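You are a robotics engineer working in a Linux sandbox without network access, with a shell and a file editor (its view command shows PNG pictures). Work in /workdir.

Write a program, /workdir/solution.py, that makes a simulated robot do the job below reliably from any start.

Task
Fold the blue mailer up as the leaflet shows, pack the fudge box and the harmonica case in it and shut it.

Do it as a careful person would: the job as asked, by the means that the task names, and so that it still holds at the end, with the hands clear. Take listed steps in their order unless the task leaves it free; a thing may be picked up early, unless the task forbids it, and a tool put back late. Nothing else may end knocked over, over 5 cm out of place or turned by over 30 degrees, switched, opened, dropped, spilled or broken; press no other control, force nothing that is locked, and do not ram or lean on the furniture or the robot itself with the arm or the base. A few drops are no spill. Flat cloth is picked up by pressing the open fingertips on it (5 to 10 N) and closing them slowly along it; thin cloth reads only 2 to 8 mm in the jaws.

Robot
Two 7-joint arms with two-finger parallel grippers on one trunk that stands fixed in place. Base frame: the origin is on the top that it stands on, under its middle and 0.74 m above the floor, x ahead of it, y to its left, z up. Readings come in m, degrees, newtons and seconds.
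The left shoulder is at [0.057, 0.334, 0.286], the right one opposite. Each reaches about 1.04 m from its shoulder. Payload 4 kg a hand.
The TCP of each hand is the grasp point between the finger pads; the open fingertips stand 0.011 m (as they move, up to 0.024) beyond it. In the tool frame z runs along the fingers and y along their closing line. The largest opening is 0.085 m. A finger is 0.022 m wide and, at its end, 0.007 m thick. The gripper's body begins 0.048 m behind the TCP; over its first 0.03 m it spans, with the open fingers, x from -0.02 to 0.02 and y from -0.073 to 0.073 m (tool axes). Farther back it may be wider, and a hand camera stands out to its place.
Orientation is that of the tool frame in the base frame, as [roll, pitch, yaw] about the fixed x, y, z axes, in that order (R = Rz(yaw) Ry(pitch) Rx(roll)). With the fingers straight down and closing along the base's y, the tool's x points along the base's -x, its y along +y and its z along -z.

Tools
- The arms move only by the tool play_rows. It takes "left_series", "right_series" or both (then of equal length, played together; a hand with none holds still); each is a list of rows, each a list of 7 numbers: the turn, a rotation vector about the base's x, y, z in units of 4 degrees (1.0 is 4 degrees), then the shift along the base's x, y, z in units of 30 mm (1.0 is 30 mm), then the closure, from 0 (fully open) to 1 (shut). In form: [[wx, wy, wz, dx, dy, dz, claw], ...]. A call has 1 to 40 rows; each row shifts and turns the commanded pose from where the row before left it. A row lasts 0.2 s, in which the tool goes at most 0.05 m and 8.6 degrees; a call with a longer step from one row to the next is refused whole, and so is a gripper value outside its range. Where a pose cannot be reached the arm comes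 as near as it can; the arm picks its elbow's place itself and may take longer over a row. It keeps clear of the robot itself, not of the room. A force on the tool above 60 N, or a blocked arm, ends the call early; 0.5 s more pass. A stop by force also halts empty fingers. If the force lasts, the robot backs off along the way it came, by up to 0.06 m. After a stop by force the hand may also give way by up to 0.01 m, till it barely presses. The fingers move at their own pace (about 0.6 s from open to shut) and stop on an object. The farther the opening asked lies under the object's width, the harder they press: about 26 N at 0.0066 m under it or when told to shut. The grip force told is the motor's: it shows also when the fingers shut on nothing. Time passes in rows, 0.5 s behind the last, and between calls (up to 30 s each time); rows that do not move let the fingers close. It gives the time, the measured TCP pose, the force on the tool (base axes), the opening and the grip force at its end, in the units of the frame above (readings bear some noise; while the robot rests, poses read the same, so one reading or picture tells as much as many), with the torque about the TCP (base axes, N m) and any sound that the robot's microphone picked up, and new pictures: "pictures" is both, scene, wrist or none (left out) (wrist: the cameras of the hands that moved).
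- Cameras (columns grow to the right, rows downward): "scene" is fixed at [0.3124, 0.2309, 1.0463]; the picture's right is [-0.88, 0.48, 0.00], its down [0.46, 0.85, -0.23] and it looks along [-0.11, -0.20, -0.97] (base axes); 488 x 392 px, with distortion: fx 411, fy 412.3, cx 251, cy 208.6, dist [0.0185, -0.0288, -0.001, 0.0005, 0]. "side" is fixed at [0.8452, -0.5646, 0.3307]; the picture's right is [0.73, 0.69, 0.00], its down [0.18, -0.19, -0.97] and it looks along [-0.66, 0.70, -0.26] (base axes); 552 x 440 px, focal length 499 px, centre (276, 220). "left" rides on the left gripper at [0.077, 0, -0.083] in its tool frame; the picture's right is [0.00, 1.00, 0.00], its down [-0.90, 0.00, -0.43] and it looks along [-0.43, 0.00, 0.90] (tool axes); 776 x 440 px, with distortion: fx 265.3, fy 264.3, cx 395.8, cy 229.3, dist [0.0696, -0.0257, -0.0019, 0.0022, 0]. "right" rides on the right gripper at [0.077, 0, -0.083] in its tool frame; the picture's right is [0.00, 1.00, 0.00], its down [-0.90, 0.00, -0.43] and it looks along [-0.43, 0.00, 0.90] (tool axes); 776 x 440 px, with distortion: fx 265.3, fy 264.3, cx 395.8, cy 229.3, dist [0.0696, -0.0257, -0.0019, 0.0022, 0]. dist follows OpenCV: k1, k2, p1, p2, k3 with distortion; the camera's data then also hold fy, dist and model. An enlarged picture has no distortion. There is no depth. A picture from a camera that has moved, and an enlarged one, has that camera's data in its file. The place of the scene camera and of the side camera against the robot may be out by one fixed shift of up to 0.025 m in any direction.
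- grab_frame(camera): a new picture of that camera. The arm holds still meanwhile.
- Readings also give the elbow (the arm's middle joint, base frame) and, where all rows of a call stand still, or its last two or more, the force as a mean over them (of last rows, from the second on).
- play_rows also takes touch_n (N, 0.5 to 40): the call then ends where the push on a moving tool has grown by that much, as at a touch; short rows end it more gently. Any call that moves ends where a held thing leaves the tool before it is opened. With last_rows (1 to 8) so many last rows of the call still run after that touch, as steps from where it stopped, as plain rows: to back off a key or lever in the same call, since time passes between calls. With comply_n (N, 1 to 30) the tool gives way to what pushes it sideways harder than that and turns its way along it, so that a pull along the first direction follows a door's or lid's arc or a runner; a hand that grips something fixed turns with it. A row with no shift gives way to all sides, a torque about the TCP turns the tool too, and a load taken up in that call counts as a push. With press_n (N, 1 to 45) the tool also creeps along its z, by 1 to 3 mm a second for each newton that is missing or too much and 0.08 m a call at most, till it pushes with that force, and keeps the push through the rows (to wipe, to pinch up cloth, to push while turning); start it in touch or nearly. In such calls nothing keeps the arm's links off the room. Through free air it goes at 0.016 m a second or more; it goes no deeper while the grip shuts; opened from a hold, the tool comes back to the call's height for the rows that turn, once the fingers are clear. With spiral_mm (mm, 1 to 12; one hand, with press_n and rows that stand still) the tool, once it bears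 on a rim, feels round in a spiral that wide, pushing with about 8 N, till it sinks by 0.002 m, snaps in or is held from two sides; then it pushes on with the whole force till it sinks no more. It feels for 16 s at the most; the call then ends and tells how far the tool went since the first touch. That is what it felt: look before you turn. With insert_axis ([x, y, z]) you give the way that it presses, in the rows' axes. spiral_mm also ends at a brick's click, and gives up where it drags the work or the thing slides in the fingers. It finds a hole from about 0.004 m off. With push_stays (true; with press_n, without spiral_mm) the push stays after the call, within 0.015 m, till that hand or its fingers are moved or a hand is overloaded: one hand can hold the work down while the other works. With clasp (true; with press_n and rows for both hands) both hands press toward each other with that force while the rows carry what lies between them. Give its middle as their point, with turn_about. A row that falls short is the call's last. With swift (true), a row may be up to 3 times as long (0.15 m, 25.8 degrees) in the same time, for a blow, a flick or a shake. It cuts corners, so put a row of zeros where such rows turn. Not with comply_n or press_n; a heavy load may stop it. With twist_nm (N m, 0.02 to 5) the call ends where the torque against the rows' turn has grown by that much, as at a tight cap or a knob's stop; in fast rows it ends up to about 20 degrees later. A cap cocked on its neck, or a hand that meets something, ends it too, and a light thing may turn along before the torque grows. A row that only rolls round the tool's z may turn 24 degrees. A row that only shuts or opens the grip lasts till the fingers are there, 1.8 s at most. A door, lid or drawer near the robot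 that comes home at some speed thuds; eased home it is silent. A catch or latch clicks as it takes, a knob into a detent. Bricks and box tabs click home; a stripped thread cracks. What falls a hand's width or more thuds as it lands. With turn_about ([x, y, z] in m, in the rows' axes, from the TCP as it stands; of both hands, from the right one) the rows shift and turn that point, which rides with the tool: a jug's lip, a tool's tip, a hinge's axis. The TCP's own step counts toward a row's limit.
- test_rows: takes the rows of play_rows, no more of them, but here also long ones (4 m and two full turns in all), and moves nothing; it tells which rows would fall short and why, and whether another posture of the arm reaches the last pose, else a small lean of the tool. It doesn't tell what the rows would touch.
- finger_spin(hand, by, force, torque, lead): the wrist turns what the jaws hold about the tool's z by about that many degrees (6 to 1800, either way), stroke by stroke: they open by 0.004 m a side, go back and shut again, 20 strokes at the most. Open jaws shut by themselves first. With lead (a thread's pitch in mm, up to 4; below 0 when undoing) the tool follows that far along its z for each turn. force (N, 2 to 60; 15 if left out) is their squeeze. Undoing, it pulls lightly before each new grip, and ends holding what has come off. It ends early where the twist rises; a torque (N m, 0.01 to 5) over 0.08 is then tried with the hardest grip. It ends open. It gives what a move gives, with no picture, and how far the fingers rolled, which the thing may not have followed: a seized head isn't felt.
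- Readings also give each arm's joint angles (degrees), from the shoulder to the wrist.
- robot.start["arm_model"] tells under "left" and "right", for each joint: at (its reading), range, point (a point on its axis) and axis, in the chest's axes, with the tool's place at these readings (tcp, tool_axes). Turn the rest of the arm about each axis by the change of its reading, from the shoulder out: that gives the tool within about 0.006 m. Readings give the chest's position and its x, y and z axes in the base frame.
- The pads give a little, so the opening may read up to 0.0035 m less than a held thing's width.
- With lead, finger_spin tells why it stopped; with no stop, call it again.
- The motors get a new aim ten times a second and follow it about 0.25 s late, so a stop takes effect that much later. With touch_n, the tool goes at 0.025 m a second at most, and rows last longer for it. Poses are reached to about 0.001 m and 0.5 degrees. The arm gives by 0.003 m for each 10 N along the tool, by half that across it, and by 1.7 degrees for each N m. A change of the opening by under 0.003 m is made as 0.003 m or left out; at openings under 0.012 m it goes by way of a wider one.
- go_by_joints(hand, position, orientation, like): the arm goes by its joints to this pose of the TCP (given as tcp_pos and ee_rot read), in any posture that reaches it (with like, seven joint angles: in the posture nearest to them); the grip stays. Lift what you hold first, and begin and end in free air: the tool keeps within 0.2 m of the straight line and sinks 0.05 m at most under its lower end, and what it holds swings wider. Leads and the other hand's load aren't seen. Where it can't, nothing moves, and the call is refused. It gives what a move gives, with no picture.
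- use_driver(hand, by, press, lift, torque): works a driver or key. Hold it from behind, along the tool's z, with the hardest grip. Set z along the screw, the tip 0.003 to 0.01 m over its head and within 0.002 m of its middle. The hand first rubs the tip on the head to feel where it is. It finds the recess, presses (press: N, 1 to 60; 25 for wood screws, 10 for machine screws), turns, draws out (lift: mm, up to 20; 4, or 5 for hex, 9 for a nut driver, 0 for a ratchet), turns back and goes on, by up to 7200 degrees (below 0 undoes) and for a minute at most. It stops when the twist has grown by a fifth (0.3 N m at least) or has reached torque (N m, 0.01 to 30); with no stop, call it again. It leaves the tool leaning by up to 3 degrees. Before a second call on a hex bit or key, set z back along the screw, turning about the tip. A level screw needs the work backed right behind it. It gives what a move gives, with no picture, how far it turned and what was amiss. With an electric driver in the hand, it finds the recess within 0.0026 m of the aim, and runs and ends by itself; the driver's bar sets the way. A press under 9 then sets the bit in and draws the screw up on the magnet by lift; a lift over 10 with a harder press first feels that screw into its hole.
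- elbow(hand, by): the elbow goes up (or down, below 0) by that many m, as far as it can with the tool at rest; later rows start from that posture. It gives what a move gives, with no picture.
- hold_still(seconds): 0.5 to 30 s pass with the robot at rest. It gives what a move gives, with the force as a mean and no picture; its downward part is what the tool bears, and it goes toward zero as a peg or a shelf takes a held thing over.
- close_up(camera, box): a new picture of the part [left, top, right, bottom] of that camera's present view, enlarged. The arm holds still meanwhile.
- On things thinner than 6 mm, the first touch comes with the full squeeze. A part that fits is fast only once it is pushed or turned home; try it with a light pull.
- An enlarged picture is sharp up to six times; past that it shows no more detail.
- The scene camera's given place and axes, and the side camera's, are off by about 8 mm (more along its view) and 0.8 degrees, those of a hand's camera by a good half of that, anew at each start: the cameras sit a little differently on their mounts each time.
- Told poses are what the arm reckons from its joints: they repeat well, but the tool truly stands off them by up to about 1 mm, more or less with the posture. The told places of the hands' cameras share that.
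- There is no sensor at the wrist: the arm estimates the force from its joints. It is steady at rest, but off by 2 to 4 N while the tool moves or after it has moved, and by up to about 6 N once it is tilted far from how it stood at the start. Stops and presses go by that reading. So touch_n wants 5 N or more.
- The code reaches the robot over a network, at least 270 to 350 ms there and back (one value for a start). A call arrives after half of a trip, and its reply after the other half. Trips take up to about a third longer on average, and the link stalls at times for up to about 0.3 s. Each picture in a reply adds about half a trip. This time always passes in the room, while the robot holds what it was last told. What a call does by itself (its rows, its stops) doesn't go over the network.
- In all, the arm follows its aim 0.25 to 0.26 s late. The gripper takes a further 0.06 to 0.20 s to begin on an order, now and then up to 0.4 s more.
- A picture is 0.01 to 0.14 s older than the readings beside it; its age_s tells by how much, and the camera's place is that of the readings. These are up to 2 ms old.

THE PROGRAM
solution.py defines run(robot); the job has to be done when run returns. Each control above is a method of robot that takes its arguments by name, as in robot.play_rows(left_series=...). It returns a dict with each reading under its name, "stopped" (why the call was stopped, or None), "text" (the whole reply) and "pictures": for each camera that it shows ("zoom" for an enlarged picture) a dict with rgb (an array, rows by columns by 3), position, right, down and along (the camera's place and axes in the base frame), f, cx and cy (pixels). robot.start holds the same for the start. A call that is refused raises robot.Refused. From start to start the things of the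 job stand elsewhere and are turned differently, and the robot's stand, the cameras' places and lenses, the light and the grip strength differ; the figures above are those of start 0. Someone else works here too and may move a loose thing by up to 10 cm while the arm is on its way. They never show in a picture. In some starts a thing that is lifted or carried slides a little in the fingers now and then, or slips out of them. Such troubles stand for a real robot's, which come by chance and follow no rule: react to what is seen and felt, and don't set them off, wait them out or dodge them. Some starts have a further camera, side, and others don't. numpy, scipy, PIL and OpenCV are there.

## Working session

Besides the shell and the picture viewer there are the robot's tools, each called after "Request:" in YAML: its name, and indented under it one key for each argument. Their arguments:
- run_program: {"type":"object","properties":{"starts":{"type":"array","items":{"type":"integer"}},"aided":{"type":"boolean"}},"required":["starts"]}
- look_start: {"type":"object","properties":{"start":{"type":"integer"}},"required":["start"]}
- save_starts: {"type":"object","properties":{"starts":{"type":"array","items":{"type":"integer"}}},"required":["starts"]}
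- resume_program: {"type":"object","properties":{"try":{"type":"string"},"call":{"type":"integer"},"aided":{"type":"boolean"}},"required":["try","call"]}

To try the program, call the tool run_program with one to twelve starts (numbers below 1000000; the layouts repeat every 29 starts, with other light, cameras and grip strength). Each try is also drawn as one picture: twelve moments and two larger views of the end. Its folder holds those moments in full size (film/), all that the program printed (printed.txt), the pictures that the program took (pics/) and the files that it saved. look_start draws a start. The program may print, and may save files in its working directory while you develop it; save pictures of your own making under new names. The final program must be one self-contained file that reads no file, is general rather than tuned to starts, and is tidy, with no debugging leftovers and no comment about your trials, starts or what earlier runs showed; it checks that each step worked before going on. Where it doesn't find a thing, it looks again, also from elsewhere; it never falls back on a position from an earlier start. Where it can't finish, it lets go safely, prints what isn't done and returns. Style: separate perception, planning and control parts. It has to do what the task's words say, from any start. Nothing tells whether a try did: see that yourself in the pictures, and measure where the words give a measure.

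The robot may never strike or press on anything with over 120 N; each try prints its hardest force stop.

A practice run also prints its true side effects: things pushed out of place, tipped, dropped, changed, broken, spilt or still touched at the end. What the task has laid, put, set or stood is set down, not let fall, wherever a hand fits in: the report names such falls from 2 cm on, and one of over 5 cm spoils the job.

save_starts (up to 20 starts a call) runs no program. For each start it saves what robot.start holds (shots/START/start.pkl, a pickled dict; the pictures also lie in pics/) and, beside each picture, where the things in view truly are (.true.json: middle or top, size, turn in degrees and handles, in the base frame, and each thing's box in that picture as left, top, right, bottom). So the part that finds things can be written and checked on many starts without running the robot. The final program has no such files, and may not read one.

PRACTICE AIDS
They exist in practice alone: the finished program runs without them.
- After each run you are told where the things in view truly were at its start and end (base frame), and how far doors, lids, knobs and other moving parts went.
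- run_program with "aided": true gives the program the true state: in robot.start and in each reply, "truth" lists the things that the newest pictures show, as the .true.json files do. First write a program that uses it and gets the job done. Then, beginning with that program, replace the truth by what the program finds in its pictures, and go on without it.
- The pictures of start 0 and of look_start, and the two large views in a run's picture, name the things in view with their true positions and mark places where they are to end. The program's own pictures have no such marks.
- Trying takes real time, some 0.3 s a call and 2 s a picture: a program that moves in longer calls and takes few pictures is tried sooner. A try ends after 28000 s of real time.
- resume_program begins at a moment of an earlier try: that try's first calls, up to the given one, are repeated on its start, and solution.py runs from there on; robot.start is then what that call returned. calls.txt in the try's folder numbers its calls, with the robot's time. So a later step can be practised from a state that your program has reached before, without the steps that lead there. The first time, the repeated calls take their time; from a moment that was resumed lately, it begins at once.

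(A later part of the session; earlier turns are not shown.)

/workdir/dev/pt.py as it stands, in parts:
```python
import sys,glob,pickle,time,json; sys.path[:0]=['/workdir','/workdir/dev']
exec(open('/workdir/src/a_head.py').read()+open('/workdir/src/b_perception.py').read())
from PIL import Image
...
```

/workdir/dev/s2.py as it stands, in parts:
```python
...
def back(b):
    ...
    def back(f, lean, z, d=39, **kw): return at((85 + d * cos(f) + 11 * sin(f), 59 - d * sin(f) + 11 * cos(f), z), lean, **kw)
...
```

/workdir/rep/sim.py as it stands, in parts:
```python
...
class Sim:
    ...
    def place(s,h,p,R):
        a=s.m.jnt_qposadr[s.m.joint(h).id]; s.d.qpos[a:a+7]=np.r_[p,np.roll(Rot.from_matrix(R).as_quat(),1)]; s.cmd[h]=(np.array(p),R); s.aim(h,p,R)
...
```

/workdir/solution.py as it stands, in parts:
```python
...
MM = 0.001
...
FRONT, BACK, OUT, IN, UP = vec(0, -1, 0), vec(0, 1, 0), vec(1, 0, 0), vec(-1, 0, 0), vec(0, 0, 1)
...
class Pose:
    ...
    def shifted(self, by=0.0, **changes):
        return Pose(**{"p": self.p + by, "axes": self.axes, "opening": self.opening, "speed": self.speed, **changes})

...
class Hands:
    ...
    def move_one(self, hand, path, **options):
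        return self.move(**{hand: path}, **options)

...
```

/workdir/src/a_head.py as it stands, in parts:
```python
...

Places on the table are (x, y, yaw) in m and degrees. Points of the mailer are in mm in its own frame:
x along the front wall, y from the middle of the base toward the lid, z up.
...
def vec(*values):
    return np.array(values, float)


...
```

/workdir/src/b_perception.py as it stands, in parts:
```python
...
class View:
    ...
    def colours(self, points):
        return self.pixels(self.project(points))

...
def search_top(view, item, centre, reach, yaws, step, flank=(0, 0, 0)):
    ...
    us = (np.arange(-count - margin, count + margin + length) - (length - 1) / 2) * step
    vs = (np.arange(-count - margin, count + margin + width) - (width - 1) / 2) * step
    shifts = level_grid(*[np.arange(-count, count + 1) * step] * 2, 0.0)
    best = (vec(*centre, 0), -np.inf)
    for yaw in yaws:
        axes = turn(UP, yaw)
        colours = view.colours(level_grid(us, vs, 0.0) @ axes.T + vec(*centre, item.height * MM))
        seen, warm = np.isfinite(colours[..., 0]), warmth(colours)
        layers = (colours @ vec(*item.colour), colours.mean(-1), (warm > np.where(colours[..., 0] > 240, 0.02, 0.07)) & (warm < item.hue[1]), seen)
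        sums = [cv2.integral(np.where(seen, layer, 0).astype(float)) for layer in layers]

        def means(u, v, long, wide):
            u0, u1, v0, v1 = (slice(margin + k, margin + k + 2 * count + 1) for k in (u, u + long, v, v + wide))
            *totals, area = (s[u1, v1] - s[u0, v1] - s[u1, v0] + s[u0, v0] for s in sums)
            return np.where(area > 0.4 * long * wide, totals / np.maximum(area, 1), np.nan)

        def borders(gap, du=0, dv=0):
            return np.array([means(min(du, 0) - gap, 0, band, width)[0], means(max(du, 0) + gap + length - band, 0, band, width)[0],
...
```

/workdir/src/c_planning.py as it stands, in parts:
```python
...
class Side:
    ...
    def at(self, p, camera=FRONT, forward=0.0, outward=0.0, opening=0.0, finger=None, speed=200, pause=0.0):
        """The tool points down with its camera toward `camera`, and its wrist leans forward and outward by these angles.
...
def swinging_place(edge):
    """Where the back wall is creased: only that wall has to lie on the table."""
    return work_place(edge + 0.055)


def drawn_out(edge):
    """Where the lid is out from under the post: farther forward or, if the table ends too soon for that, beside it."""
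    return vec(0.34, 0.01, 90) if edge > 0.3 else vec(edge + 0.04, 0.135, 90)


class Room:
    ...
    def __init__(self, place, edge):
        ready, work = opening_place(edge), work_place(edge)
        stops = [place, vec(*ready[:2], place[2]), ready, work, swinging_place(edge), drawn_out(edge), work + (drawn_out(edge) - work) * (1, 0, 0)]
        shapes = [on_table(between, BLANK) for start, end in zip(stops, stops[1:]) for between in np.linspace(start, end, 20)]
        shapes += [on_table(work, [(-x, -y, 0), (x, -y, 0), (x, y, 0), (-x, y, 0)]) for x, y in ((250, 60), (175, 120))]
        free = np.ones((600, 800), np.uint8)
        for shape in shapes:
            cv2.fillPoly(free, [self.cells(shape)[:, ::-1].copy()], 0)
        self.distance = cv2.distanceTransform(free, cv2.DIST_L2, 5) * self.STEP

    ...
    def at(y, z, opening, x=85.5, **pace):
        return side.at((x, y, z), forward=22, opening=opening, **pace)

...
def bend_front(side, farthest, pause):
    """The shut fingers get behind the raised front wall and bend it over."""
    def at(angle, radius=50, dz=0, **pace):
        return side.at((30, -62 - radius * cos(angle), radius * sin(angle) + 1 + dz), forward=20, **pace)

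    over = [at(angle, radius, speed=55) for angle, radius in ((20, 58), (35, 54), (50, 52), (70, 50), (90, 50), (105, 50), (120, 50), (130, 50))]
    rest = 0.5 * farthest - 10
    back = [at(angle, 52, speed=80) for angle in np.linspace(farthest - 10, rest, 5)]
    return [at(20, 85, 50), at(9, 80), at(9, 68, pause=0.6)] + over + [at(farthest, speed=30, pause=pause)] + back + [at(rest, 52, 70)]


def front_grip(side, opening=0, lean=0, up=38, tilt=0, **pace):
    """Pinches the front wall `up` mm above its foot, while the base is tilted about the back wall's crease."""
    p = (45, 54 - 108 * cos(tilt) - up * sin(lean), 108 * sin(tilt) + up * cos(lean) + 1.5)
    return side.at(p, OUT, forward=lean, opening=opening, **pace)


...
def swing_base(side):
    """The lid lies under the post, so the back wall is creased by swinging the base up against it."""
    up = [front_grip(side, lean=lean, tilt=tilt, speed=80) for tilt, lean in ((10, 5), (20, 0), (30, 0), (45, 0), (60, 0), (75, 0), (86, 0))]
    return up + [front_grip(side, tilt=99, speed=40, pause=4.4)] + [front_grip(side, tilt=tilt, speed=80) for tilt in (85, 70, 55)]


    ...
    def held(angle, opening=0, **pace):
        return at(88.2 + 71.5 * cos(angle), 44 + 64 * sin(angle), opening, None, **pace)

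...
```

```bash
cd /workdir && python3 - <<'E'
def sub(p, old, new):
    s=open(p).read(); assert s.count(old)==1, (p, old, s.count(old)); open(p,'w').write(s.replace(old,new))
sub('src/a_head.py','''Places on the table are (x, y, yaw)''','''Perception fits the known shapes of the blank, the box and the items to the hand cameras' pictures.
Planning turns their places into waypoints, control plays those, and the job strings the steps together.
One hand always holds the mailer while the other one folds; each crease is bent too far, as the card springs back.

Places on the table are (x, y, yaw)''')
sub('src/b_perception.py','''        layers = (colours @ vec(*item.colour), colours.mean(-1), (warm > np.where(colours[..., 0] > 240, 0.02, 0.07)) & (warm < item.hue[1]), seen)
''','''        in_hue = (warm > np.where(colours[..., 0] > 240, 0.02, 0.07)) & (warm < item.hue[1])
        layers = (colours @ vec(*item.colour), colours.mean(-1), in_hue, seen)
''')
sub('src/c_planning.py','''        stops = [place, vec(*ready[:2], place[2]), ready, work, swinging_place(edge), drawn_out(edge), work + (drawn_out(edge) - work) * (1, 0, 0)]
''','''        out = drawn_out(edge)
        stops = [place, vec(*ready[:2], place[2]), ready, work, swinging_place(edge), out, vec(out[0], *work[1:])]
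''')
sub('src/c_planning.py','''    over = [at(angle, radius, speed=55) for angle, radius in ((20, 58), (35, 54), (50, 52), (70, 50), (90, 50), (105, 50), (120, 50), (130, 50))]
''','''    over = [at(*stop, speed=55) for stop in ((20, 58), (35, 54), (50, 52), (70, 50), (90, 50), (105, 50), (120, 50), (130, 50))]
''')
sub('src/c_planning.py','''    up = [front_grip(side, lean=lean, tilt=tilt, speed=80) for tilt, lean in ((10, 5), (20, 0), (30, 0), (45, 0), (60, 0), (75, 0), (86, 0))]
''','''    up = [front_grip(side, lean=5, tilt=10, speed=80)] + [front_grip(side, tilt=tilt, speed=80) for tilt in (20, 30, 45, 60, 75, 86)]
''')
E
cat src/[a-e]*.py > solution.py; awk '{ if (length($0) > 140) print FNR": "$0 }' solution.py
```

```text
819:             + [held(89, speed=40, pause=2.8), held(70, speed=80), held(55, speed=80), held(55, 30, pause=0.8), at(140, 130, 30, None, speed=80)])
828:             at(62, 84, 65, pause=0.8), at(59, 72, 65), at(58, 58, 65, pause=0.8), at(58, 54, 32, speed=30, pause=0.4), at(58, 40, 32, speed=40),
903:     return [at(-130, 150), at(-100, 18), at(-78, 18, speed=60), at(distance / MM - 70, 18, speed=30, pause=0.4), at(-100, 18), at(-130, 150)]
1147:                 self.hands.move_one(hand, [here.shifted(opening=wide, pause=0.6), here.shifted(UP * max(0.02, 0.24 - here.p[2]), opening=wide, speed=0.08)])
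```

```bash
cd /workdir && python3 - <<'E'
def sub(p, old, new):
    s=open(p).read(); assert s.count(old)==1, (p, old, s.count(old)); open(p,'w').write(s.replace(old,new))
sub('src/c_planning.py','''held(55, speed=80), held(55, 30, pause=0.8), at(140, 130, 30, None, speed=80)])''','''held(55, speed=80), held(55, 30, pause=0.8),
               at(140, 130, 30, None, speed=80)])''')
sub('src/c_planning.py''','''at(58, 54, 32, speed=30, pause=0.4), at(58, 40, 32, speed=40),
            at(60, 27''','''at(58, 54, 32, speed=30, pause=0.4),
            at(58, 40, 32, speed=40), at(60, 27''')
sub('src/c_planning.py','''at(distance / MM - 70, 18, speed=30, pause=0.4), at(-100, 18), at(-130, 150)]''','''at(distance / MM - 70, 18, speed=30, pause=0.4),
            at(-100, 18), at(-130, 150)]''')
sub('src/e_job.py','''                self.hands.move_one(hand, [here.shifted(opening=wide, pause=0.6), here.shifted(UP * max(0.02, 0.24 - here.p[2]), opening=wide, speed=0.08)])
''','''                up = here.shifted(UP * max(0.02, 0.24 - here.p[2]), opening=wide, speed=0.08)
                self.hands.move_one(hand, [here.shifted(opening=wide, pause=0.6), up])
''')
E
cat src/[a-e]*.py > solution.py; awk '{ if (length($0) > 140) print FNR": "$0 }' solution.py; python3 -m py_compile solution.py && cp solution.py old/solution_073.py && cp -r src old/src_073
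```

```text
(no output)
```

Request:
run_program:
  starts: [290,291,294,295,297,299,300,301,302,304,305,312]

```text
start 290: the program ran to its end; ended at 728 s after 226 calls; force stops 0; side effects: none; picture: runs/073_start290/film.png
truly, at the start (base frame, m): blue mailer middle [0.236, 0.01, 0.002], turned 57.0 degrees; fudge box middle [0.219, -0.31, 0.011], turned -24.0 degrees; blue mailer inside top [0.232, 0.012, 0.003], turned 57.0 degrees; harmonica case middle [0.257, 0.391, 0.011], turned -53.0 degrees; blue mailer right inner wall middle [0.341, 0.171, 0.002], turned to 0.0 degrees (shut 90.0, open 0.0); blue mailer right wall top middle [0.321, 0.141, 0.002], turned to 0.0 degrees (shut 90.0, open 0.0); blue mailer front wall middle [0.308, -0.037, 0.002], turned to 0.0 degrees (shut 90.0, open 0.0); blue mailer right outer wall middle [0.302, 0.111, 0.002], turned to -0.0 degrees (shut 90.0, open 0.0); blue mailer right front ear middle [0.366, 0.054, 0.002], turned to -0.0 degrees (shut 90.0, open 0.0); blue mailer left front ear middle [0.248, -0.128, 0.002], turned to -0.0 degrees (shut 90.0, open 0.0); blue mailer right back ear middle [0.224, 0.147, 0.002], turned to 0.0 degrees (shut 90.0, open 0.0); blue mailer right lid wing middle [0.147, 0.188, 0.002], turned to 0.0 degrees (shut 90.0, open 0.0); blue mailer left outer wall middle [0.17, -0.092, 0.002], turned to -0.0 degrees (shut 90.0, open 0.0); blue mailer left wall top middle [0.15, -0.122, 0.002], turned to 0.0 degrees (shut 90.0, open 0.0); blue mailer back wall middle [0.163, 0.057, 0.002], turned to -0.0 degrees (shut 90.0, open 0.0); blue mailer left inner wall middle [0.131, -0.151, 0.002], turned to 0.0 degrees (shut 90.0, open 0.0)
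truly, at the end (base frame, m): blue mailer middle [0.261, 0.007, 0.002], turned 90.0 degrees; fudge box middle [0.264, 0.005, 0.014], turned 91.0 degrees; blue mailer inside top [0.257, 0.007, 0.003], turned 90.0 degrees; harmonica case middle [0.261, 0.007, 0.035], turned -89.0 degrees; blue mailer left wall top middle [0.262, -0.078, 0.067], turned to 87.1 degrees (shut 90.0, open 0.0); blue mailer right wall top middle [0.261, 0.092, 0.066], turned to 92.0 degrees (shut 90.0, open 0.0); blue mailer left front ear middle [0.293, -0.078, 0.033], turned to 89.5 degrees (shut 90.0, open 0.0); blue mailer right front ear middle [0.291, 0.093, 0.033], turned to 89.5 degrees (shut 90.0, open 0.0); blue mailer right outer wall middle [0.261, 0.096, 0.034], turned to 89.6 degrees (shut 90.0, open 0.0); blue mailer left outer wall middle [0.262, -0.081, 0.034], turned to 89.6 degrees (shut 90.0, open 0.0); blue mailer right lid wing middle [0.26, 0.08, 0.041], turned to 99.8 degrees (shut 90.0, open 0.0); blue mailer left lid wing middle [0.261, -0.066, 0.041], turned to 99.9 degrees (shut 90.0, open 0.0); blue mailer left inner wall middle [0.262, -0.074, 0.035], turned to 92.2 degrees (shut 90.0, open 0.0); blue mailer right inner wall middle [0.261, 0.089, 0.034], turned to 87.4 degrees (shut 90.0, open 0.0); blue mailer right back ear middle [0.231, 0.092, 0.032], turned to 89.5 degrees (shut 90.0, open 0.0); blue mailer left back ear middle [0.232, -0.078, 0.032], turned to 89.5 degrees (shut 90.0, open 0.0)
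truly, parts that move: blue mailer right inner wall turns from 90 (shut) to 0 (open) degrees: 0 at the start, -0.1 to 138.5 on the way, 87.4 at the end; blue mailer right wall top turns from 90 (shut) to 0 (open) degrees: 0 at the start, 0 to 94.9 on the way, 92 at the end; blue mailer front wall turns from 90 (shut) to 0 (open) degrees: 0 at the start, -6.5 to 143 on the way, 89.2 at the end; blue mailer right outer wall turns from 90 (shut) to 0 (open) degrees: -0 at the start, -0.1 to 90.5 on the way, 89.6 at the end; blue mailer right front ear turns from 90 (shut) to 0 (open) degrees: -0 at the start, -16.8 to 119.7 on the way, 89.5 at the end; blue mailer left front ear turns from 90 (shut) to 0 (open) degrees: -0 at the start, -16.8 to 123.1 on the way, 89.5 at the end; blue mailer right back ear turns from 90 (shut) to 0 (open) degrees: 0 at the start, -15.2 to 132.7 on the way, 89.5 at the end; blue mailer right lid wing turns from 90 (shut) to 0 (open) degrees: 0 at the start, 0 to 172 on the way, 99.8 at the end
Trouble in packing the fudge box: stopped in row 6 (right hand): the held thing left the tool

start 291: the program ran to its end; ended at 732 s after 206 calls; force stops 0; side effects: none; picture: runs/073_start291/film.png
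truly, at the start (base frame, m): blue mailer middle [0.2, 0.124, 0.002], turned 95.0 degrees; fudge box middle [0.138, -0.212, 0.011], turned -21.0 degrees; blue mailer inside top [0.196, 0.123, 0.003], turned 95.0 degrees; harmonica case middle [0.255, 0.435, 0.011], turned 45.0 degrees; blue mailer left front ear middle [0.294, 0.023, 0.002], turned to -0.0 degrees (shut 90.0, open 0.0); blue mailer front wall middle [0.285, 0.132, 0.002], turned to 0.0 degrees (shut 90.0, open 0.0); blue mailer left outer wall middle [0.211, 0.003, 0.002], turned to -0.0 degrees (shut 90.0, open 0.0); blue mailer left wall top middle [0.214, -0.032, 0.002], turned to 0.0 degrees (shut 90.0, open 0.0); blue mailer left inner wall middle [0.217, -0.068, 0.002], turned to 0.0 degrees (shut 90.0, open 0.0); blue mailer right front ear middle [0.274, 0.24, 0.002], turned to -0.0 degrees (shut 90.0, open 0.0); blue mailer left back ear middle [0.125, 0.008, 0.002], turned to 0.0 degrees (shut 90.0, open 0.0); blue mailer back wall middle [0.113, 0.116, 0.002], turned to -0.0 degrees (shut 90.0, open 0.0); blue mailer right outer wall middle [0.188, 0.244, 0.002], turned to -0.0 degrees (shut 90.0, open 0.0)
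truly, at the end (base frame, m): blue mailer middle [0.268, 0.008, 0.002], turned 89.0 degrees; fudge box middle [0.271, 0.009, 0.014], turned 89.0 degrees; blue mailer inside top [0.264, 0.008, 0.003], turned 89.0 degrees; harmonica case middle [0.267, 0.009, 0.035], turned -91.0 degrees; blue mailer left wall top middle [0.266, -0.078, 0.067], turned to 87.7 degrees (shut 90.0, open 0.0); blue mailer right wall top middle [0.27, 0.093, 0.066], turned to 91.9 degrees (shut 90.0, open 0.0); blue mailer left front ear middle [0.296, -0.078, 0.033], turned to 89.5 degrees (shut 90.0, open 0.0); blue mailer right front ear middle [0.3, 0.092, 0.033], turned to 89.5 degrees (shut 90.0, open 0.0); blue mailer left outer wall middle [0.266, -0.081, 0.034], turned to 89.6 degrees (shut 90.0, open 0.0); blue mailer right outer wall middle [0.27, 0.096, 0.034], turned to 89.6 degrees (shut 90.0, open 0.0); blue mailer left lid wing middle [0.265, -0.065, 0.041], turned to 99.9 degrees (shut 90.0, open 0.0); blue mailer left inner wall middle [0.266, -0.074, 0.035], turned to 91.6 degrees (shut 90.0, open 0.0); blue mailer right lid wing middle [0.268, 0.08, 0.041], turned to 99.9 degrees (shut 90.0, open 0.0); blue mailer right inner wall middle [0.27, 0.089, 0.034], turned to 87.4 degrees (shut 90.0, open 0.0); blue mailer left back ear middle [0.236, -0.077, 0.032], turned to 89.5 degrees (shut 90.0, open 0.0); blue mailer right back ear middle [0.24, 0.093, 0.032], turned to 89.5 degrees (shut 90.0, open 0.0)
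truly, parts that move: blue mailer left front ear turns from 90 (shut) to 0 (open) degrees: -0 at the start, -16 to 122 on the way, 89.5 at the end; blue mailer front wall turns from 90 (shut) to 0 (open) degrees: 0 at the start, -6.7 to 142.9 on the way, 89.2 at the end; blue mailer left outer wall turns from 90 (shut) to 0 (open) degrees: -0 at the start, -0.1 to 90.4 on the way, 89.6 at the end; blue mailer left wall top turns from 90 (shut) to 0 (open) degrees: 0 at the start, -0.5 to 91 on the way, 87.7 at the end; blue mailer left inner wall turns from 90 (shut) to 0 (open) degrees: 0 at the start, 0 to 138.2 on the way, 91.6 at the end; blue mailer right front ear turns from 90 (shut) to 0 (open) degrees: -0 at the start, -16 to 121.6 on the way, 89.5 at the end; blue mailer left back ear turns from 90 (shut) to 0 (open) degrees: 0 at the start, -15.9 to 129.3 on the way, 89.5 at the end; blue mailer back wall turns from 90 (shut) to 0 (open) degrees: -0 at the start, -0.2 to 143.6 on the way, 91.1 at the end

start 294: the program ran to its end; ended at 812 s after 252 calls; force stops 0; side effects: none; picture: runs/073_start294/film.png
truly, at the start (base frame, m): blue mailer middle [0.162, 0.117, 0.002], turned 116.0 degrees; fudge box middle [0.123, -0.216, 0.011], turned -155.0 degrees; blue mailer inside top [0.158, 0.115, 0.003], turned 116.0 degrees; harmonica case middle [0.204, 0.455, 0.011], turned -137.0 degrees; blue mailer left front ear middle [0.286, 0.055, 0.002], turned to -0.0 degrees (shut 90.0, open 0.0); blue mailer left wall top middle [0.229, -0.025, 0.002], turned to 0.0 degrees (shut 90.0, open 0.0); blue mailer left outer wall middle [0.214, 0.007, 0.002], turned to -0.0 degrees (shut 90.0, open 0.0); blue mailer front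 wall middle [0.24, 0.154, 0.002], turned to 0.0 degrees (shut 90.0, open 0.0); blue mailer left inner wall middle [0.245, -0.057, 0.002], turned to 0.0 degrees (shut 90.0, open 0.0); blue mailer left back ear middle [0.132, -0.018, 0.002], turned to 0.0 degrees (shut 90.0, open 0.0); blue mailer right front ear middle [0.192, 0.251, 0.002], turned to -0.0 degrees (shut 90.0, open 0.0); blue mailer back wall middle [0.084, 0.079, 0.002], turned to -0.0 degrees (shut 90.0, open 0.0)
truly, at the end (base frame, m): blue mailer middle [0.262, 0.006, 0.002], turned 89.0 degrees; fudge box middle [0.265, 0.006, 0.014], turned -91.0 degrees; blue mailer inside top [0.258, 0.007, 0.003], turned 89.0 degrees; harmonica case middle [0.262, 0.007, 0.035], turned 89.0 degrees; blue mailer left wall top middle [0.26, -0.079, 0.067], turned to 90.7 degrees (shut 90.0, open 0.0); blue mailer right wall top middle [0.263, 0.092, 0.066], turned to 92.1 degrees (shut 90.0, open 0.0); blue mailer left front ear middle [0.29, -0.079, 0.033], turned to 89.5 degrees (shut 90.0, open 0.0); blue mailer right front ear middle [0.294, 0.091, 0.033], turned to 89.5 degrees (shut 90.0, open 0.0); blue mailer left outer wall middle [0.26, -0.082, 0.034], turned to 89.6 degrees (shut 90.0, open 0.0); blue mailer right outer wall middle [0.263, 0.095, 0.034], turned to 89.6 degrees (shut 90.0, open 0.0); blue mailer left lid wing middle [0.259, -0.066, 0.041], turned to 99.9 degrees (shut 90.0, open 0.0); blue mailer left inner wall middle [0.26, -0.075, 0.035], turned to 88.7 degrees (shut 90.0, open 0.0); blue mailer right lid wing middle [0.262, 0.079, 0.041], turned to 100.0 degrees (shut 90.0, open 0.0); blue mailer right inner wall middle [0.263, 0.088, 0.034], turned to 87.3 degrees (shut 90.0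, open 0.0); blue mailer left back ear middle [0.23, -0.078, 0.032], turned to 89.5 degrees (shut 90.0, open 0.0); blue mailer right back ear middle [0.234, 0.092, 0.032], turned to 89.5 degrees (shut 90.0, open 0.0)
truly, parts that move: blue mailer left front ear turns from 90 (shut) to 0 (open) degrees: -0 at the start, -20.9 to 118.9 on the way, 89.5 at the end; blue mailer left wall top turns from 90 (shut) to 0 (open) degrees: 0 at the start, -0.5 to 93.8 on the way, 90.7 at the end; blue mailer left outer wall turns from 90 (shut) to 0 (open) degrees: -0 at the start, -0.6 to 90.5 on the way, 89.6 at the end; blue mailer front wall turns from 90 (shut) to 0 (open) degrees: 0 at the start, -6 to 144.7 on the way, 89.2 at the end; blue mailer left inner wall turns from 90 (shut) to 0 (open) degrees: 0 at the start, 0 to 138.9 on the way, 88.7 at the end; blue mailer left back ear turns from 90 (shut) to 0 (open) degrees: 0 at the start, -16.7 to 132.3 on the way, 89.5 at the end; blue mailer right front ear turns from 90 (shut) to 0 (open) degrees: -0 at the start, -20.9 to 118.5 on the way, 89.5 at the end; blue mailer back wall turns from 90 (shut) to 0 (open) degrees: -0 at the start, -0 to 143.9 on the way, 91.1 at the end
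Trouble in packing the harmonica case: the harmonica case is not between the fingers

start 295: the program ran to its end; ended at 723 s after 208 calls; force stops 0; side effects: none; picture: runs/073_start295/film.png
truly, at the start (base frame, m): blue mailer middle [0.211, -0.019, 0.002], turned 114.0 degrees; fudge box middle [0.257, -0.307, 0.011], turned 29.0 degrees; blue mailer inside top [0.208, -0.02, 0.003], turned 114.0 degrees; harmonica case middle [0.288, 0.268, 0.011], turned 4.0 degrees; blue mailer right front ear middle [0.245, 0.115, 0.002], turned to -0.0 degrees (shut 90.0, open 0.0); blue mailer front wall middle [0.29, 0.016, 0.002], turned to 0.0 degrees (shut 90.0, open 0.0); blue mailer left inner wall middle [0.289, -0.194, 0.002], turned to 0.0 degrees (shut 90.0, open 0.0); blue mailer left wall top middle [0.275, -0.162, 0.002], turned to 0.0 degrees (shut 90.0, open 0.0); blue mailer left front ear middle [0.333, -0.084, 0.002], turned to -0.0 degrees (shut 90.0, open 0.0); blue mailer left outer wall middle [0.26, -0.129, 0.002], turned to -0.0 degrees (shut 90.0, open 0.0); blue mailer right outer wall middle [0.162, 0.092, 0.002], turned to -0.0 degrees (shut 90.0, open 0.0); blue mailer right wall top middle [0.148, 0.125, 0.002], turned to 0.0 degrees (shut 90.0, open 0.0); blue mailer right inner wall middle [0.134, 0.157, 0.002], turned to 0.0 degrees (shut 90.0, open 0.0); blue mailer left back ear middle [0.177, -0.153, 0.002], turned to 0.0 degrees (shut 90.0, open 0.0)
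truly, at the end (base frame, m): blue mailer middle [0.262, 0.003, 0.002], turned 89.0 degrees; fudge box middle [0.265, 0.0, 0.014], turned 88.0 degrees; blue mailer inside top [0.258, 0.004, 0.003], turned 89.0 degrees; harmonica case middle [0.262, 0.003, 0.035], turned -92.0 degrees; blue mailer left wall top middle [0.259, -0.082, 0.067], turned to 89.5 degrees (shut 90.0, open 0.0); blue mailer right wall top middle [0.264, 0.089, 0.066], turned to 91.7 degrees (shut 90.0, open 0.0); blue mailer left front ear middle [0.29, -0.082, 0.033], turned to 89.5 degrees (shut 90.0, open 0.0); blue mailer right front ear middle [0.294, 0.088, 0.033], turned to 89.5 degrees (shut 90.0, open 0.0); blue mailer left outer wall middle [0.259, -0.085, 0.034], turned to 89.6 degrees (shut 90.0, open 0.0); blue mailer right outer wall middle [0.264, 0.092, 0.034], turned to 89.6 degrees (shut 90.0, open 0.0); blue mailer left lid wing middle [0.258, -0.069, 0.041], turned to 99.8 degrees (shut 90.0, open 0.0); blue mailer left inner wall middle [0.26, -0.078, 0.035], turned to 89.9 degrees (shut 90.0, open 0.0); blue mailer right lid wing middle [0.262, 0.076, 0.041], turned to 99.8 degrees (shut 90.0, open 0.0); blue mailer right inner wall middle [0.264, 0.085, 0.034], turned to 87.7 degrees (shut 90.0, open 0.0); blue mailer left back ear middle [0.23, -0.081, 0.032], turned to 89.5 degrees (shut 90.0, open 0.0); blue mailer right back ear middle [0.234, 0.089, 0.032], turned to 89.5 degrees (shut 90.0, open 0.0)
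truly, parts that move: blue mailer right front ear turns from 90 (shut) to 0 (open) degrees: -0 at the start, -18.8 to 121.4 on the way, 89.5 at the end; blue mailer front wall turns from 90 (shut) to 0 (open) degrees: 0 at the start, -6.3 to 143.9 on the way, 89.2 at the end; blue mailer left inner wall turns from 90 (shut) to 0 (open) degrees: 0 at the start, 0 to 138.8 on the way, 89.9 at the end; blue mailer left wall top turns from 90 (shut) to 0 (open) degrees: 0 at the start, -0.4 to 92.6 on the way, 89.5 at the end; blue mailer left front ear turns from 90 (shut) to 0 (open) degrees: -0 at the start, -18.8 to 118.9 on the way, 89.5 at the end; blue mailer left outer wall turns from 90 (shut) to 0 (open) degrees: -0 at the start, -0.2 to 90.5 on the way, 89.6 at the end; blue mailer right outer wall turns from 90 (shut) to 0 (open) degrees: -0 at the start, -0.1 to 90.4 on the way, 89.6 at the end; blue mailer right wall top turns from 90 (shut) to 0 (open) degrees: 0 at the start, 0 to 94.8 on the way, 91.7 at the end

start 297: the program ran to its end; ended at 684 s after 192 calls; force stops 0; side effects: none; picture: runs/073_start297/film.png
truly, at the start (base frame, m): blue mailer middle [0.237, 0.097, 0.002], turned 119.0 degrees; fudge box middle [0.227, -0.32, 0.011], turned 112.0 degrees; blue mailer inside top [0.233, 0.095, 0.003], turned 119.0 degrees; harmonica case middle [0.208, 0.441, 0.011], turned -16.0 degrees; blue mailer left inner wall middle [0.331, -0.071, 0.002], turned to 0.0 degrees (shut 90.0, open 0.0); blue mailer left wall top middle [0.314, -0.04, 0.002], turned to 0.0 degrees (shut 90.0, open 0.0); blue mailer left outer wall middle [0.296, -0.009, 0.002], turned to -0.0 degrees (shut 90.0, open 0.0); blue mailer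 left front ear middle [0.364, 0.043, 0.002], turned to -0.0 degrees (shut 90.0, open 0.0); blue mailer left back ear middle [0.216, -0.04, 0.002], turned to 0.0 degrees (shut 90.0, open 0.0); blue mailer front wall middle [0.312, 0.139, 0.002], turned to 0.0 degrees (shut 90.0, open 0.0); blue mailer back wall middle [0.161, 0.054, 0.002], turned to -0.0 degrees (shut 90.0, open 0.0); blue mailer left lid wing middle [0.137, -0.075, 0.002], turned to 0.0 degrees (shut 90.0, open 0.0); blue mailer lid middle [0.087, 0.013, 0.002], turned to -0.0 degrees (shut 90.0, open 0.0); blue mailer right front ear middle [0.258, 0.233, 0.002], turned to -0.0 degrees (shut 90.0, open 0.0)
truly, at the end (base frame, m): blue mailer middle [0.27, 0.006, 0.002], turned 89.0 degrees; fudge box middle [0.273, 0.007, 0.014], turned -92.0 degrees; blue mailer inside top [0.266, 0.006, 0.003], turned 89.0 degrees; harmonica case middle [0.269, 0.005, 0.035], turned -91.0 degrees; blue mailer right wall top middle [0.271, 0.091, 0.066], turned to 92.1 degrees (shut 90.0, open 0.0); blue mailer left wall top middle [0.268, -0.079, 0.067], turned to 89.6 degrees (shut 90.0, open 0.0); blue mailer right front ear middle [0.302, 0.09, 0.033], turned to 89.5 degrees (shut 90.0, open 0.0); blue mailer left front ear middle [0.298, -0.08, 0.033], turned to 89.5 degrees (shut 90.0, open 0.0); blue mailer right outer wall middle [0.271, 0.094, 0.034], turned to 89.6 degrees (shut 90.0, open 0.0); blue mailer left outer wall middle [0.268, -0.083, 0.034], turned to 89.6 degrees (shut 90.0, open 0.0); blue mailer right lid wing middle [0.27, 0.079, 0.041], turned to 99.9 degrees (shut 90.0, open 0.0); blue mailer left lid wing middle [0.267, -0.067, 0.041], turned to 100.0 degrees (shut 90.0, open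 0.0); blue mailer right inner wall middle [0.271, 0.087, 0.034], turned to 87.3 degrees (shut 90.0, open 0.0); blue mailer left inner wall middle [0.268, -0.075, 0.035], turned to 89.7 degrees (shut 90.0, open 0.0); blue mailer right back ear middle [0.242, 0.092, 0.032], turned to 89.5 degrees (shut 90.0, open 0.0); blue mailer left back ear middle [0.238, -0.079, 0.032], turned to 89.5 degrees (shut 90.0, open 0.0)
truly, parts that move: blue mailer left inner wall turns from 90 (shut) to 0 (open) degrees: 0 at the start, 0 to 138.6 on the way, 89.7 at the end; blue mailer left wall top turns from 90 (shut) to 0 (open) degrees: 0 at the start, -0.5 to 93.3 on the way, 89.6 at the end; blue mailer left outer wall turns from 90 (shut) to 0 (open) degrees: -0 at the start, -0.1 to 90.4 on the way, 89.6 at the end; blue mailer left front ear turns from 90 (shut) to 0 (open) degrees: -0 at the start, -14.3 to 121.7 on the way, 89.5 at the end; blue mailer left back ear turns from 90 (shut) to 0 (open) degrees: 0 at the start, -16.4 to 132.1 on the way, 89.5 at the end; blue mailer front wall turns from 90 (shut) to 0 (open) degrees: 0 at the start, -7.3 to 142.3 on the way, 89.2 at the end; blue mailer back wall turns from 90 (shut) to 0 (open) degrees: -0 at the start, -0.1 to 143.8 on the way, 91.1 at the end; blue mailer left lid wing turns from 90 (shut) to 0 (open) degrees: 0 at the start, 0 to 172 on the way, 100 at the end

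start 299: the program ran to its end; ended at 698 s after 199 calls; force stops 0; side effects: none; picture: runs/073_start299/film.png
truly, at the start (base frame, m): blue mailer middle [0.223, 0.097, 0.002], turned 97.0 degrees; fudge box middle [0.072, -0.207, 0.011], turned -32.0 degrees; blue mailer inside top [0.219, 0.097, 0.003], turned 97.0 degrees; harmonica case middle [0.255, 0.404, 0.011], turned 96.0 degrees; blue mailer left front ear middle [0.321, -0.001, 0.002], turned to -0.0 degrees (shut 90.0, open 0.0); blue mailer front wall middle [0.309, 0.107, 0.002], turned to 0.0 degrees (shut 90.0, open 0.0); blue mailer left outer wall middle [0.237, -0.023, 0.002], turned to -0.0 degrees (shut 90.0, open 0.0); blue mailer left wall top middle [0.242, -0.059, 0.002], turned to 0.0 degrees (shut 90.0, open 0.0); blue mailer left inner wall middle [0.246, -0.094, 0.002], turned to 0.0 degrees (shut 90.0, open 0.0); blue mailer right front ear middle [0.295, 0.215, 0.002], turned to -0.0 degrees (shut 90.0, open 0.0); blue mailer left back ear middle [0.151, -0.021, 0.002], turned to 0.0 degrees (shut 90.0, open 0.0); blue mailer back wall middle [0.137, 0.087, 0.002], turned to -0.0 degrees (shut 90.0, open 0.0); blue mailer right outer wall middle [0.21, 0.217, 0.002], turned to -0.0 degrees (shut 90.0, open 0.0); blue mailer right wall top middle [0.205, 0.253, 0.002], turned to 0.0 degrees (shut 90.0, open 0.0); blue mailer right back ear middle [0.126, 0.195, 0.002], turned to 0.0 degrees (shut 90.0, open 0.0); blue mailer left lid wing middle [0.065, -0.023, 0.002], turned to 0.0 degrees (shut 90.0, open 0.0)
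truly, at the end (base frame, m): blue mailer middle [0.272, 0.005, 0.002], turned 90.0 degrees; fudge box middle [0.275, 0.004, 0.014], turned 89.0 degrees; blue mailer inside top [0.268, 0.005, 0.003], turned 90.0 degrees; harmonica case middle [0.273, 0.007, 0.035], turned -90.0 degrees; blue mailer left wall top middle [0.271, -0.081, 0.067], turned to 88.5 degrees (shut 90.0, open 0.0); blue mailer right wall top middle [0.272, 0.09, 0.066], turned to 91.6 degrees (shut 90.0, open 0.0); blue mailer left front ear middle [0.302, -0.081, 0.033], turned to 89.5 degrees (shut 90.0, open 0.0); blue mailer right front ear middle [0.303, 0.089, 0.033], turned to 89.5 degrees (shut 90.0, open 0.0); blue mailer left outer wall middle [0.271, -0.084, 0.034], turned to 89.6 degrees (shut 90.0, open 0.0); blue mailer right outer wall middle [0.272, 0.093, 0.034], turned to 89.6 degrees (shut 90.0, open 0.0); blue mailer left lid wing middle [0.27, -0.068, 0.041], turned to 99.9 degrees (shut 90.0, open 0.0); blue mailer left inner wall middle [0.271, -0.077, 0.035], turned to 90.8 degrees (shut 90.0, open 0.0); blue mailer right lid wing middle [0.271, 0.077, 0.041], turned to 99.8 degrees (shut 90.0, open 0.0); blue mailer right inner wall middle [0.272, 0.086, 0.034], turned to 87.8 degrees (shut 90.0, open 0.0); blue mailer left back ear middle [0.242, -0.08, 0.032], turned to 89.5 degrees (shut 90.0, open 0.0); blue mailer right back ear middle [0.243, 0.09, 0.032], turned to 89.5 degrees (shut 90.0, open 0.0)
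truly, parts that move: blue mailer left front ear turns from 90 (shut) to 0 (open) degrees: -0 at the start, -16.2 to 121.3 on the way, 89.5 at the end; blue mailer front wall turns from 90 (shut) to 0 (open) degrees: 0 at the start, -7.2 to 143 on the way, 89.2 at the end; blue mailer left outer wall turns from 90 (shut) to 0 (open) degrees: -0 at the start, -0.3 to 90.4 on the way, 89.6 at the end; blue mailer left wall top turns from 90 (shut) to 0 (open) degrees: 0 at the start, -0.5 to 91.9 on the way, 88.5 at the end; blue mailer left inner wall turns from 90 (shut) to 0 (open) degrees: 0 at the start, 0 to 139.3 on the way, 90.8 at the end; blue mailer right front ear turns from 90 (shut) to 0 (open) degrees: -0 at the start, -16.2 to 119.6 on the way, 89.5 at the end; blue mailer left back ear turns from 90 (shut) to 0 (open) degrees: 0 at the start, -18.5 to 132.8 on the way, 89.5 at the end; blue mailer back wall turns from 90 (shut) to 0 (open) degrees: -0 at the start, -0.1 to 144.7 on the way, 91.1 at the end

start 300: the program ran to its end; ended at 748 s after 223 calls; force stops 0; side effects: none; picture: runs/073_start300/film.png
truly, at the start (base frame, m): blue mailer middle [0.257, 0.104, 0.002], turned 83.0 degrees; fudge box middle [0.096, -0.209, 0.011], turned 55.0 degrees; blue mailer inside top [0.253, 0.104, 0.003], turned 83.0 degrees; harmonica case middle [0.18, 0.355, 0.011], turned 180.0 degrees; blue mailer left front ear middle [0.328, -0.015, 0.002], turned to -0.0 degrees (shut 90.0, open 0.0); blue mailer front wall middle [0.342, 0.093, 0.002], turned to 0.0 degrees (shut 90.0, open 0.0); blue mailer left outer wall middle [0.242, -0.017, 0.002], turned to -0.0 degrees (shut 90.0, open 0.0); blue mailer left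 wall top middle [0.237, -0.052, 0.002], turned to 0.0 degrees (shut 90.0, open 0.0); blue mailer right front ear middle [0.355, 0.201, 0.002], turned to -0.0 degrees (shut 90.0, open 0.0); blue mailer left inner wall middle [0.233, -0.087, 0.002], turned to 0.0 degrees (shut 90.0, open 0.0); blue mailer left back ear middle [0.159, 0.006, 0.002], turned to 0.0 degrees (shut 90.0, open 0.0); blue mailer back wall middle [0.171, 0.114, 0.002], turned to -0.0 degrees (shut 90.0, open 0.0); blue mailer right outer wall middle [0.272, 0.224, 0.002], turned to -0.0 degrees (shut 90.0, open 0.0); blue mailer right wall top middle [0.276, 0.259, 0.002], turned to 0.0 degrees (shut 90.0, open 0.0); blue mailer right back ear middle [0.186, 0.222, 0.002], turned to 0.0 degrees (shut 90.0, open 0.0); blue mailer right inner wall middle [0.281, 0.294, 0.002], turned to 0.0 degrees (shut 90.0, open 0.0)
truly, at the end (base frame, m): blue mailer middle [0.263, 0.006, 0.002], turned 89.0 degrees; fudge box middle [0.267, 0.007, 0.014], turned 89.0 degrees; blue mailer inside top [0.259, 0.007, 0.003], turned 89.0 degrees; harmonica case middle [0.263, 0.008, 0.035], turned 89.0 degrees; blue mailer left wall top middle [0.262, -0.079, 0.067], turned to 86.4 degrees (shut 90.0, open 0.0); blue mailer right wall top middle [0.265, 0.092, 0.066], turned to 91.7 degrees (shut 90.0, open 0.0); blue mailer left front ear middle [0.292, -0.079, 0.033], turned to 89.5 degrees (shut 90.0, open 0.0); blue mailer right front ear middle [0.296, 0.091, 0.033], turned to 89.5 degrees (shut 90.0, open 0.0); blue mailer left outer wall middle [0.262, -0.082, 0.034], turned to 89.6 degrees (shut 90.0, open 0.0); blue mailer right outer wall middle [0.265, 0.095, 0.034], turned to 89.6 degrees (shut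 90.0, open 0.0); blue mailer left lid wing middle [0.261, -0.066, 0.041], turned to 99.9 degrees (shut 90.0, open 0.0); blue mailer left inner wall middle [0.262, -0.075, 0.035], turned to 93.0 degrees (shut 90.0, open 0.0); blue mailer right lid wing middle [0.264, 0.079, 0.041], turned to 100.1 degrees (shut 90.0, open 0.0); blue mailer right inner wall middle [0.265, 0.088, 0.034], turned to 87.6 degrees (shut 90.0, open 0.0); blue mailer left back ear middle [0.232, -0.078, 0.032], turned to 89.5 degrees (shut 90.0, open 0.0); blue mailer right back ear middle [0.236, 0.092, 0.032], turned to 89.5 degrees (shut 90.0, open 0.0)
truly, parts that move: blue mailer left front ear turns from 90 (shut) to 0 (open) degrees: -0 at the start, -18.1 to 119.2 on the way, 89.5 at the end; blue mailer front wall turns from 90 (shut) to 0 (open) degrees: 0 at the start, -7.1 to 143.6 on the way, 89.2 at the end; blue mailer left outer wall turns from 90 (shut) to 0 (open) degrees: -0 at the start, -0.1 to 90.4 on the way, 89.6 at the end; blue mailer left wall top turns from 90 (shut) to 0 (open) degrees: 0 at the start, -0.5 to 90.8 on the way, 86.4 at the end; blue mailer right front ear turns from 90 (shut) to 0 (open) degrees: -0 at the start, -18.1 to 119.9 on the way, 89.5 at the end; blue mailer left inner wall turns from 90 (shut) to 0 (open) degrees: 0 at the start, 0 to 138.9 on the way, 93 at the end; blue mailer left back ear turns from 90 (shut) to 0 (open) degrees: 0 at the start, -15.7 to 130.8 on the way, 89.5 at the end; blue mailer back wall turns from 90 (shut) to 0 (open) degrees: -0 at the start, -0 to 143.5 on the way, 91.1 at the end

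start 301: the program ran to its end; ended at 830 s after 245 calls; force stops 0; side effects: none; picture: runs/073_start301/film.png
truly, at the start (base frame, m): blue mailer middle [0.164, 0.186, 0.002], turned 82.0 degrees; fudge box middle [0.012, -0.136, 0.011], turned 157.0 degrees; blue mailer inside top [0.16, 0.187, 0.003], turned 82.0 degrees; harmonica case middle [0.202, 0.479, 0.011], turned -42.0 degrees; blue mailer left front ear middle [0.233, 0.067, 0.002], turned to -0.0 degrees (shut 90.0, open 0.0); blue mailer front wall middle [0.249, 0.174, 0.002], turned to 0.0 degrees (shut 90.0, open 0.0); blue mailer left outer wall middle [0.147, 0.066, 0.002], turned to -0.0 degrees (shut 90.0, open 0.0); blue mailer left wall top middle [0.143, 0.031, 0.002], turned to 0.0 degrees (shut 90.0, open 0.0); blue mailer left inner wall middle [0.138, -0.004, 0.002], turned to 0.0 degrees (shut 90.0, open 0.0); blue mailer right front ear middle [0.263, 0.282, 0.002], turned to -0.0 degrees (shut 90.0, open 0.0); blue mailer left back ear middle [0.065, 0.09, 0.002], turned to 0.0 degrees (shut 90.0, open 0.0); blue mailer right outer wall middle [0.18, 0.306, 0.002], turned to -0.0 degrees (shut 90.0, open 0.0); blue mailer back wall middle [0.078, 0.198, 0.002], turned to -0.0 degrees (shut 90.0, open 0.0); blue mailer right wall top middle [0.185, 0.342, 0.002], turned to 0.0 degrees (shut 90.0, open 0.0)
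truly, at the end (base frame, m): blue mailer middle [0.266, 0.009, 0.002], turned 90.0 degrees; fudge box middle [0.269, 0.007, 0.014], turned -90.0 degrees; blue mailer inside top [0.262, 0.009, 0.003], turned 90.0 degrees; harmonica case middle [0.267, 0.011, 0.035], turned -90.0 degrees; blue mailer left wall top middle [0.267, -0.076, 0.067], turned to 90.8 degrees (shut 90.0, open 0.0); blue mailer right wall top middle [0.266, 0.095, 0.067], turned to 90.0 degrees (shut 90.0, open 0.0); blue mailer left front ear middle [0.297, -0.076, 0.033], turned to 89.5 degrees (shut 90.0, open 0.0); blue mailer right front ear middle [0.296, 0.095, 0.033], turned to 89.5 degrees (shut 90.0, open 0.0); blue mailer left outer wall middle [0.267, -0.079, 0.034], turned to 89.6 degrees (shut 90.0, open 0.0); blue mailer right outer wall middle [0.266, 0.098, 0.034], turned to 89.6 degrees (shut 90.0, open 0.0); blue mailer left lid wing middle [0.265, -0.064, 0.041], turned to 100.0 degrees (shut 90.0, open 0.0); blue mailer left inner wall middle [0.266, -0.072, 0.034], turned to 88.6 degrees (shut 90.0, open 0.0); blue mailer right lid wing middle [0.264, 0.082, 0.041], turned to 99.9 degrees (shut 90.0, open 0.0); blue mailer right inner wall middle [0.266, 0.091, 0.035], turned to 89.4 degrees (shut 90.0, open 0.0); blue mailer left back ear middle [0.237, -0.076, 0.032], turned to 89.5 degrees (shut 90.0, open 0.0); blue mailer right back ear middle [0.236, 0.094, 0.032], turned to 89.5 degrees (shut 90.0, open 0.0)
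truly, parts that move: blue mailer left front ear turns from 90 (shut) to 0 (open) degrees: -0 at the start, -18.4 to 121.3 on the way, 89.5 at the end; blue mailer front wall turns from 90 (shut) to 0 (open) degrees: 0 at the start, -6.8 to 144 on the way, 89.3 at the end; blue mailer left outer wall turns from 90 (shut) to 0 (open) degrees: -0 at the start, -0.4 to 90.4 on the way, 89.6 at the end; blue mailer left wall top turns from 90 (shut) to 0 (open) degrees: 0 at the start, -0.5 to 93.8 on the way, 90.8 at the end; blue mailer left inner wall turns from 90 (shut) to 0 (open) degrees: 0 at the start, -0.1 to 139.3 on the way, 88.6 at the end; blue mailer right front ear turns from 90 (shut) to 0 (open) degrees: -0 at the start, -18.4 to 109.4 on the way, 89.5 at the end; blue mailer left back ear turns from 90 (shut) to 0 (open) degrees: 0 at the start, -16.9 to 131.9 on the way, 89.5 at the end; blue mailer right outer wall turns from 90 (shut) to 0 (open) degrees: -0 at the start, -0.1 to 90.4 on the way, 89.6 at the end
Trouble in laying the blank ready: the fudge box is not between the fingers

start 302: the program ran to its end; ended at 752 s after 214 calls; force stops 0; side effects: none; picture: runs/073_start302/film.png
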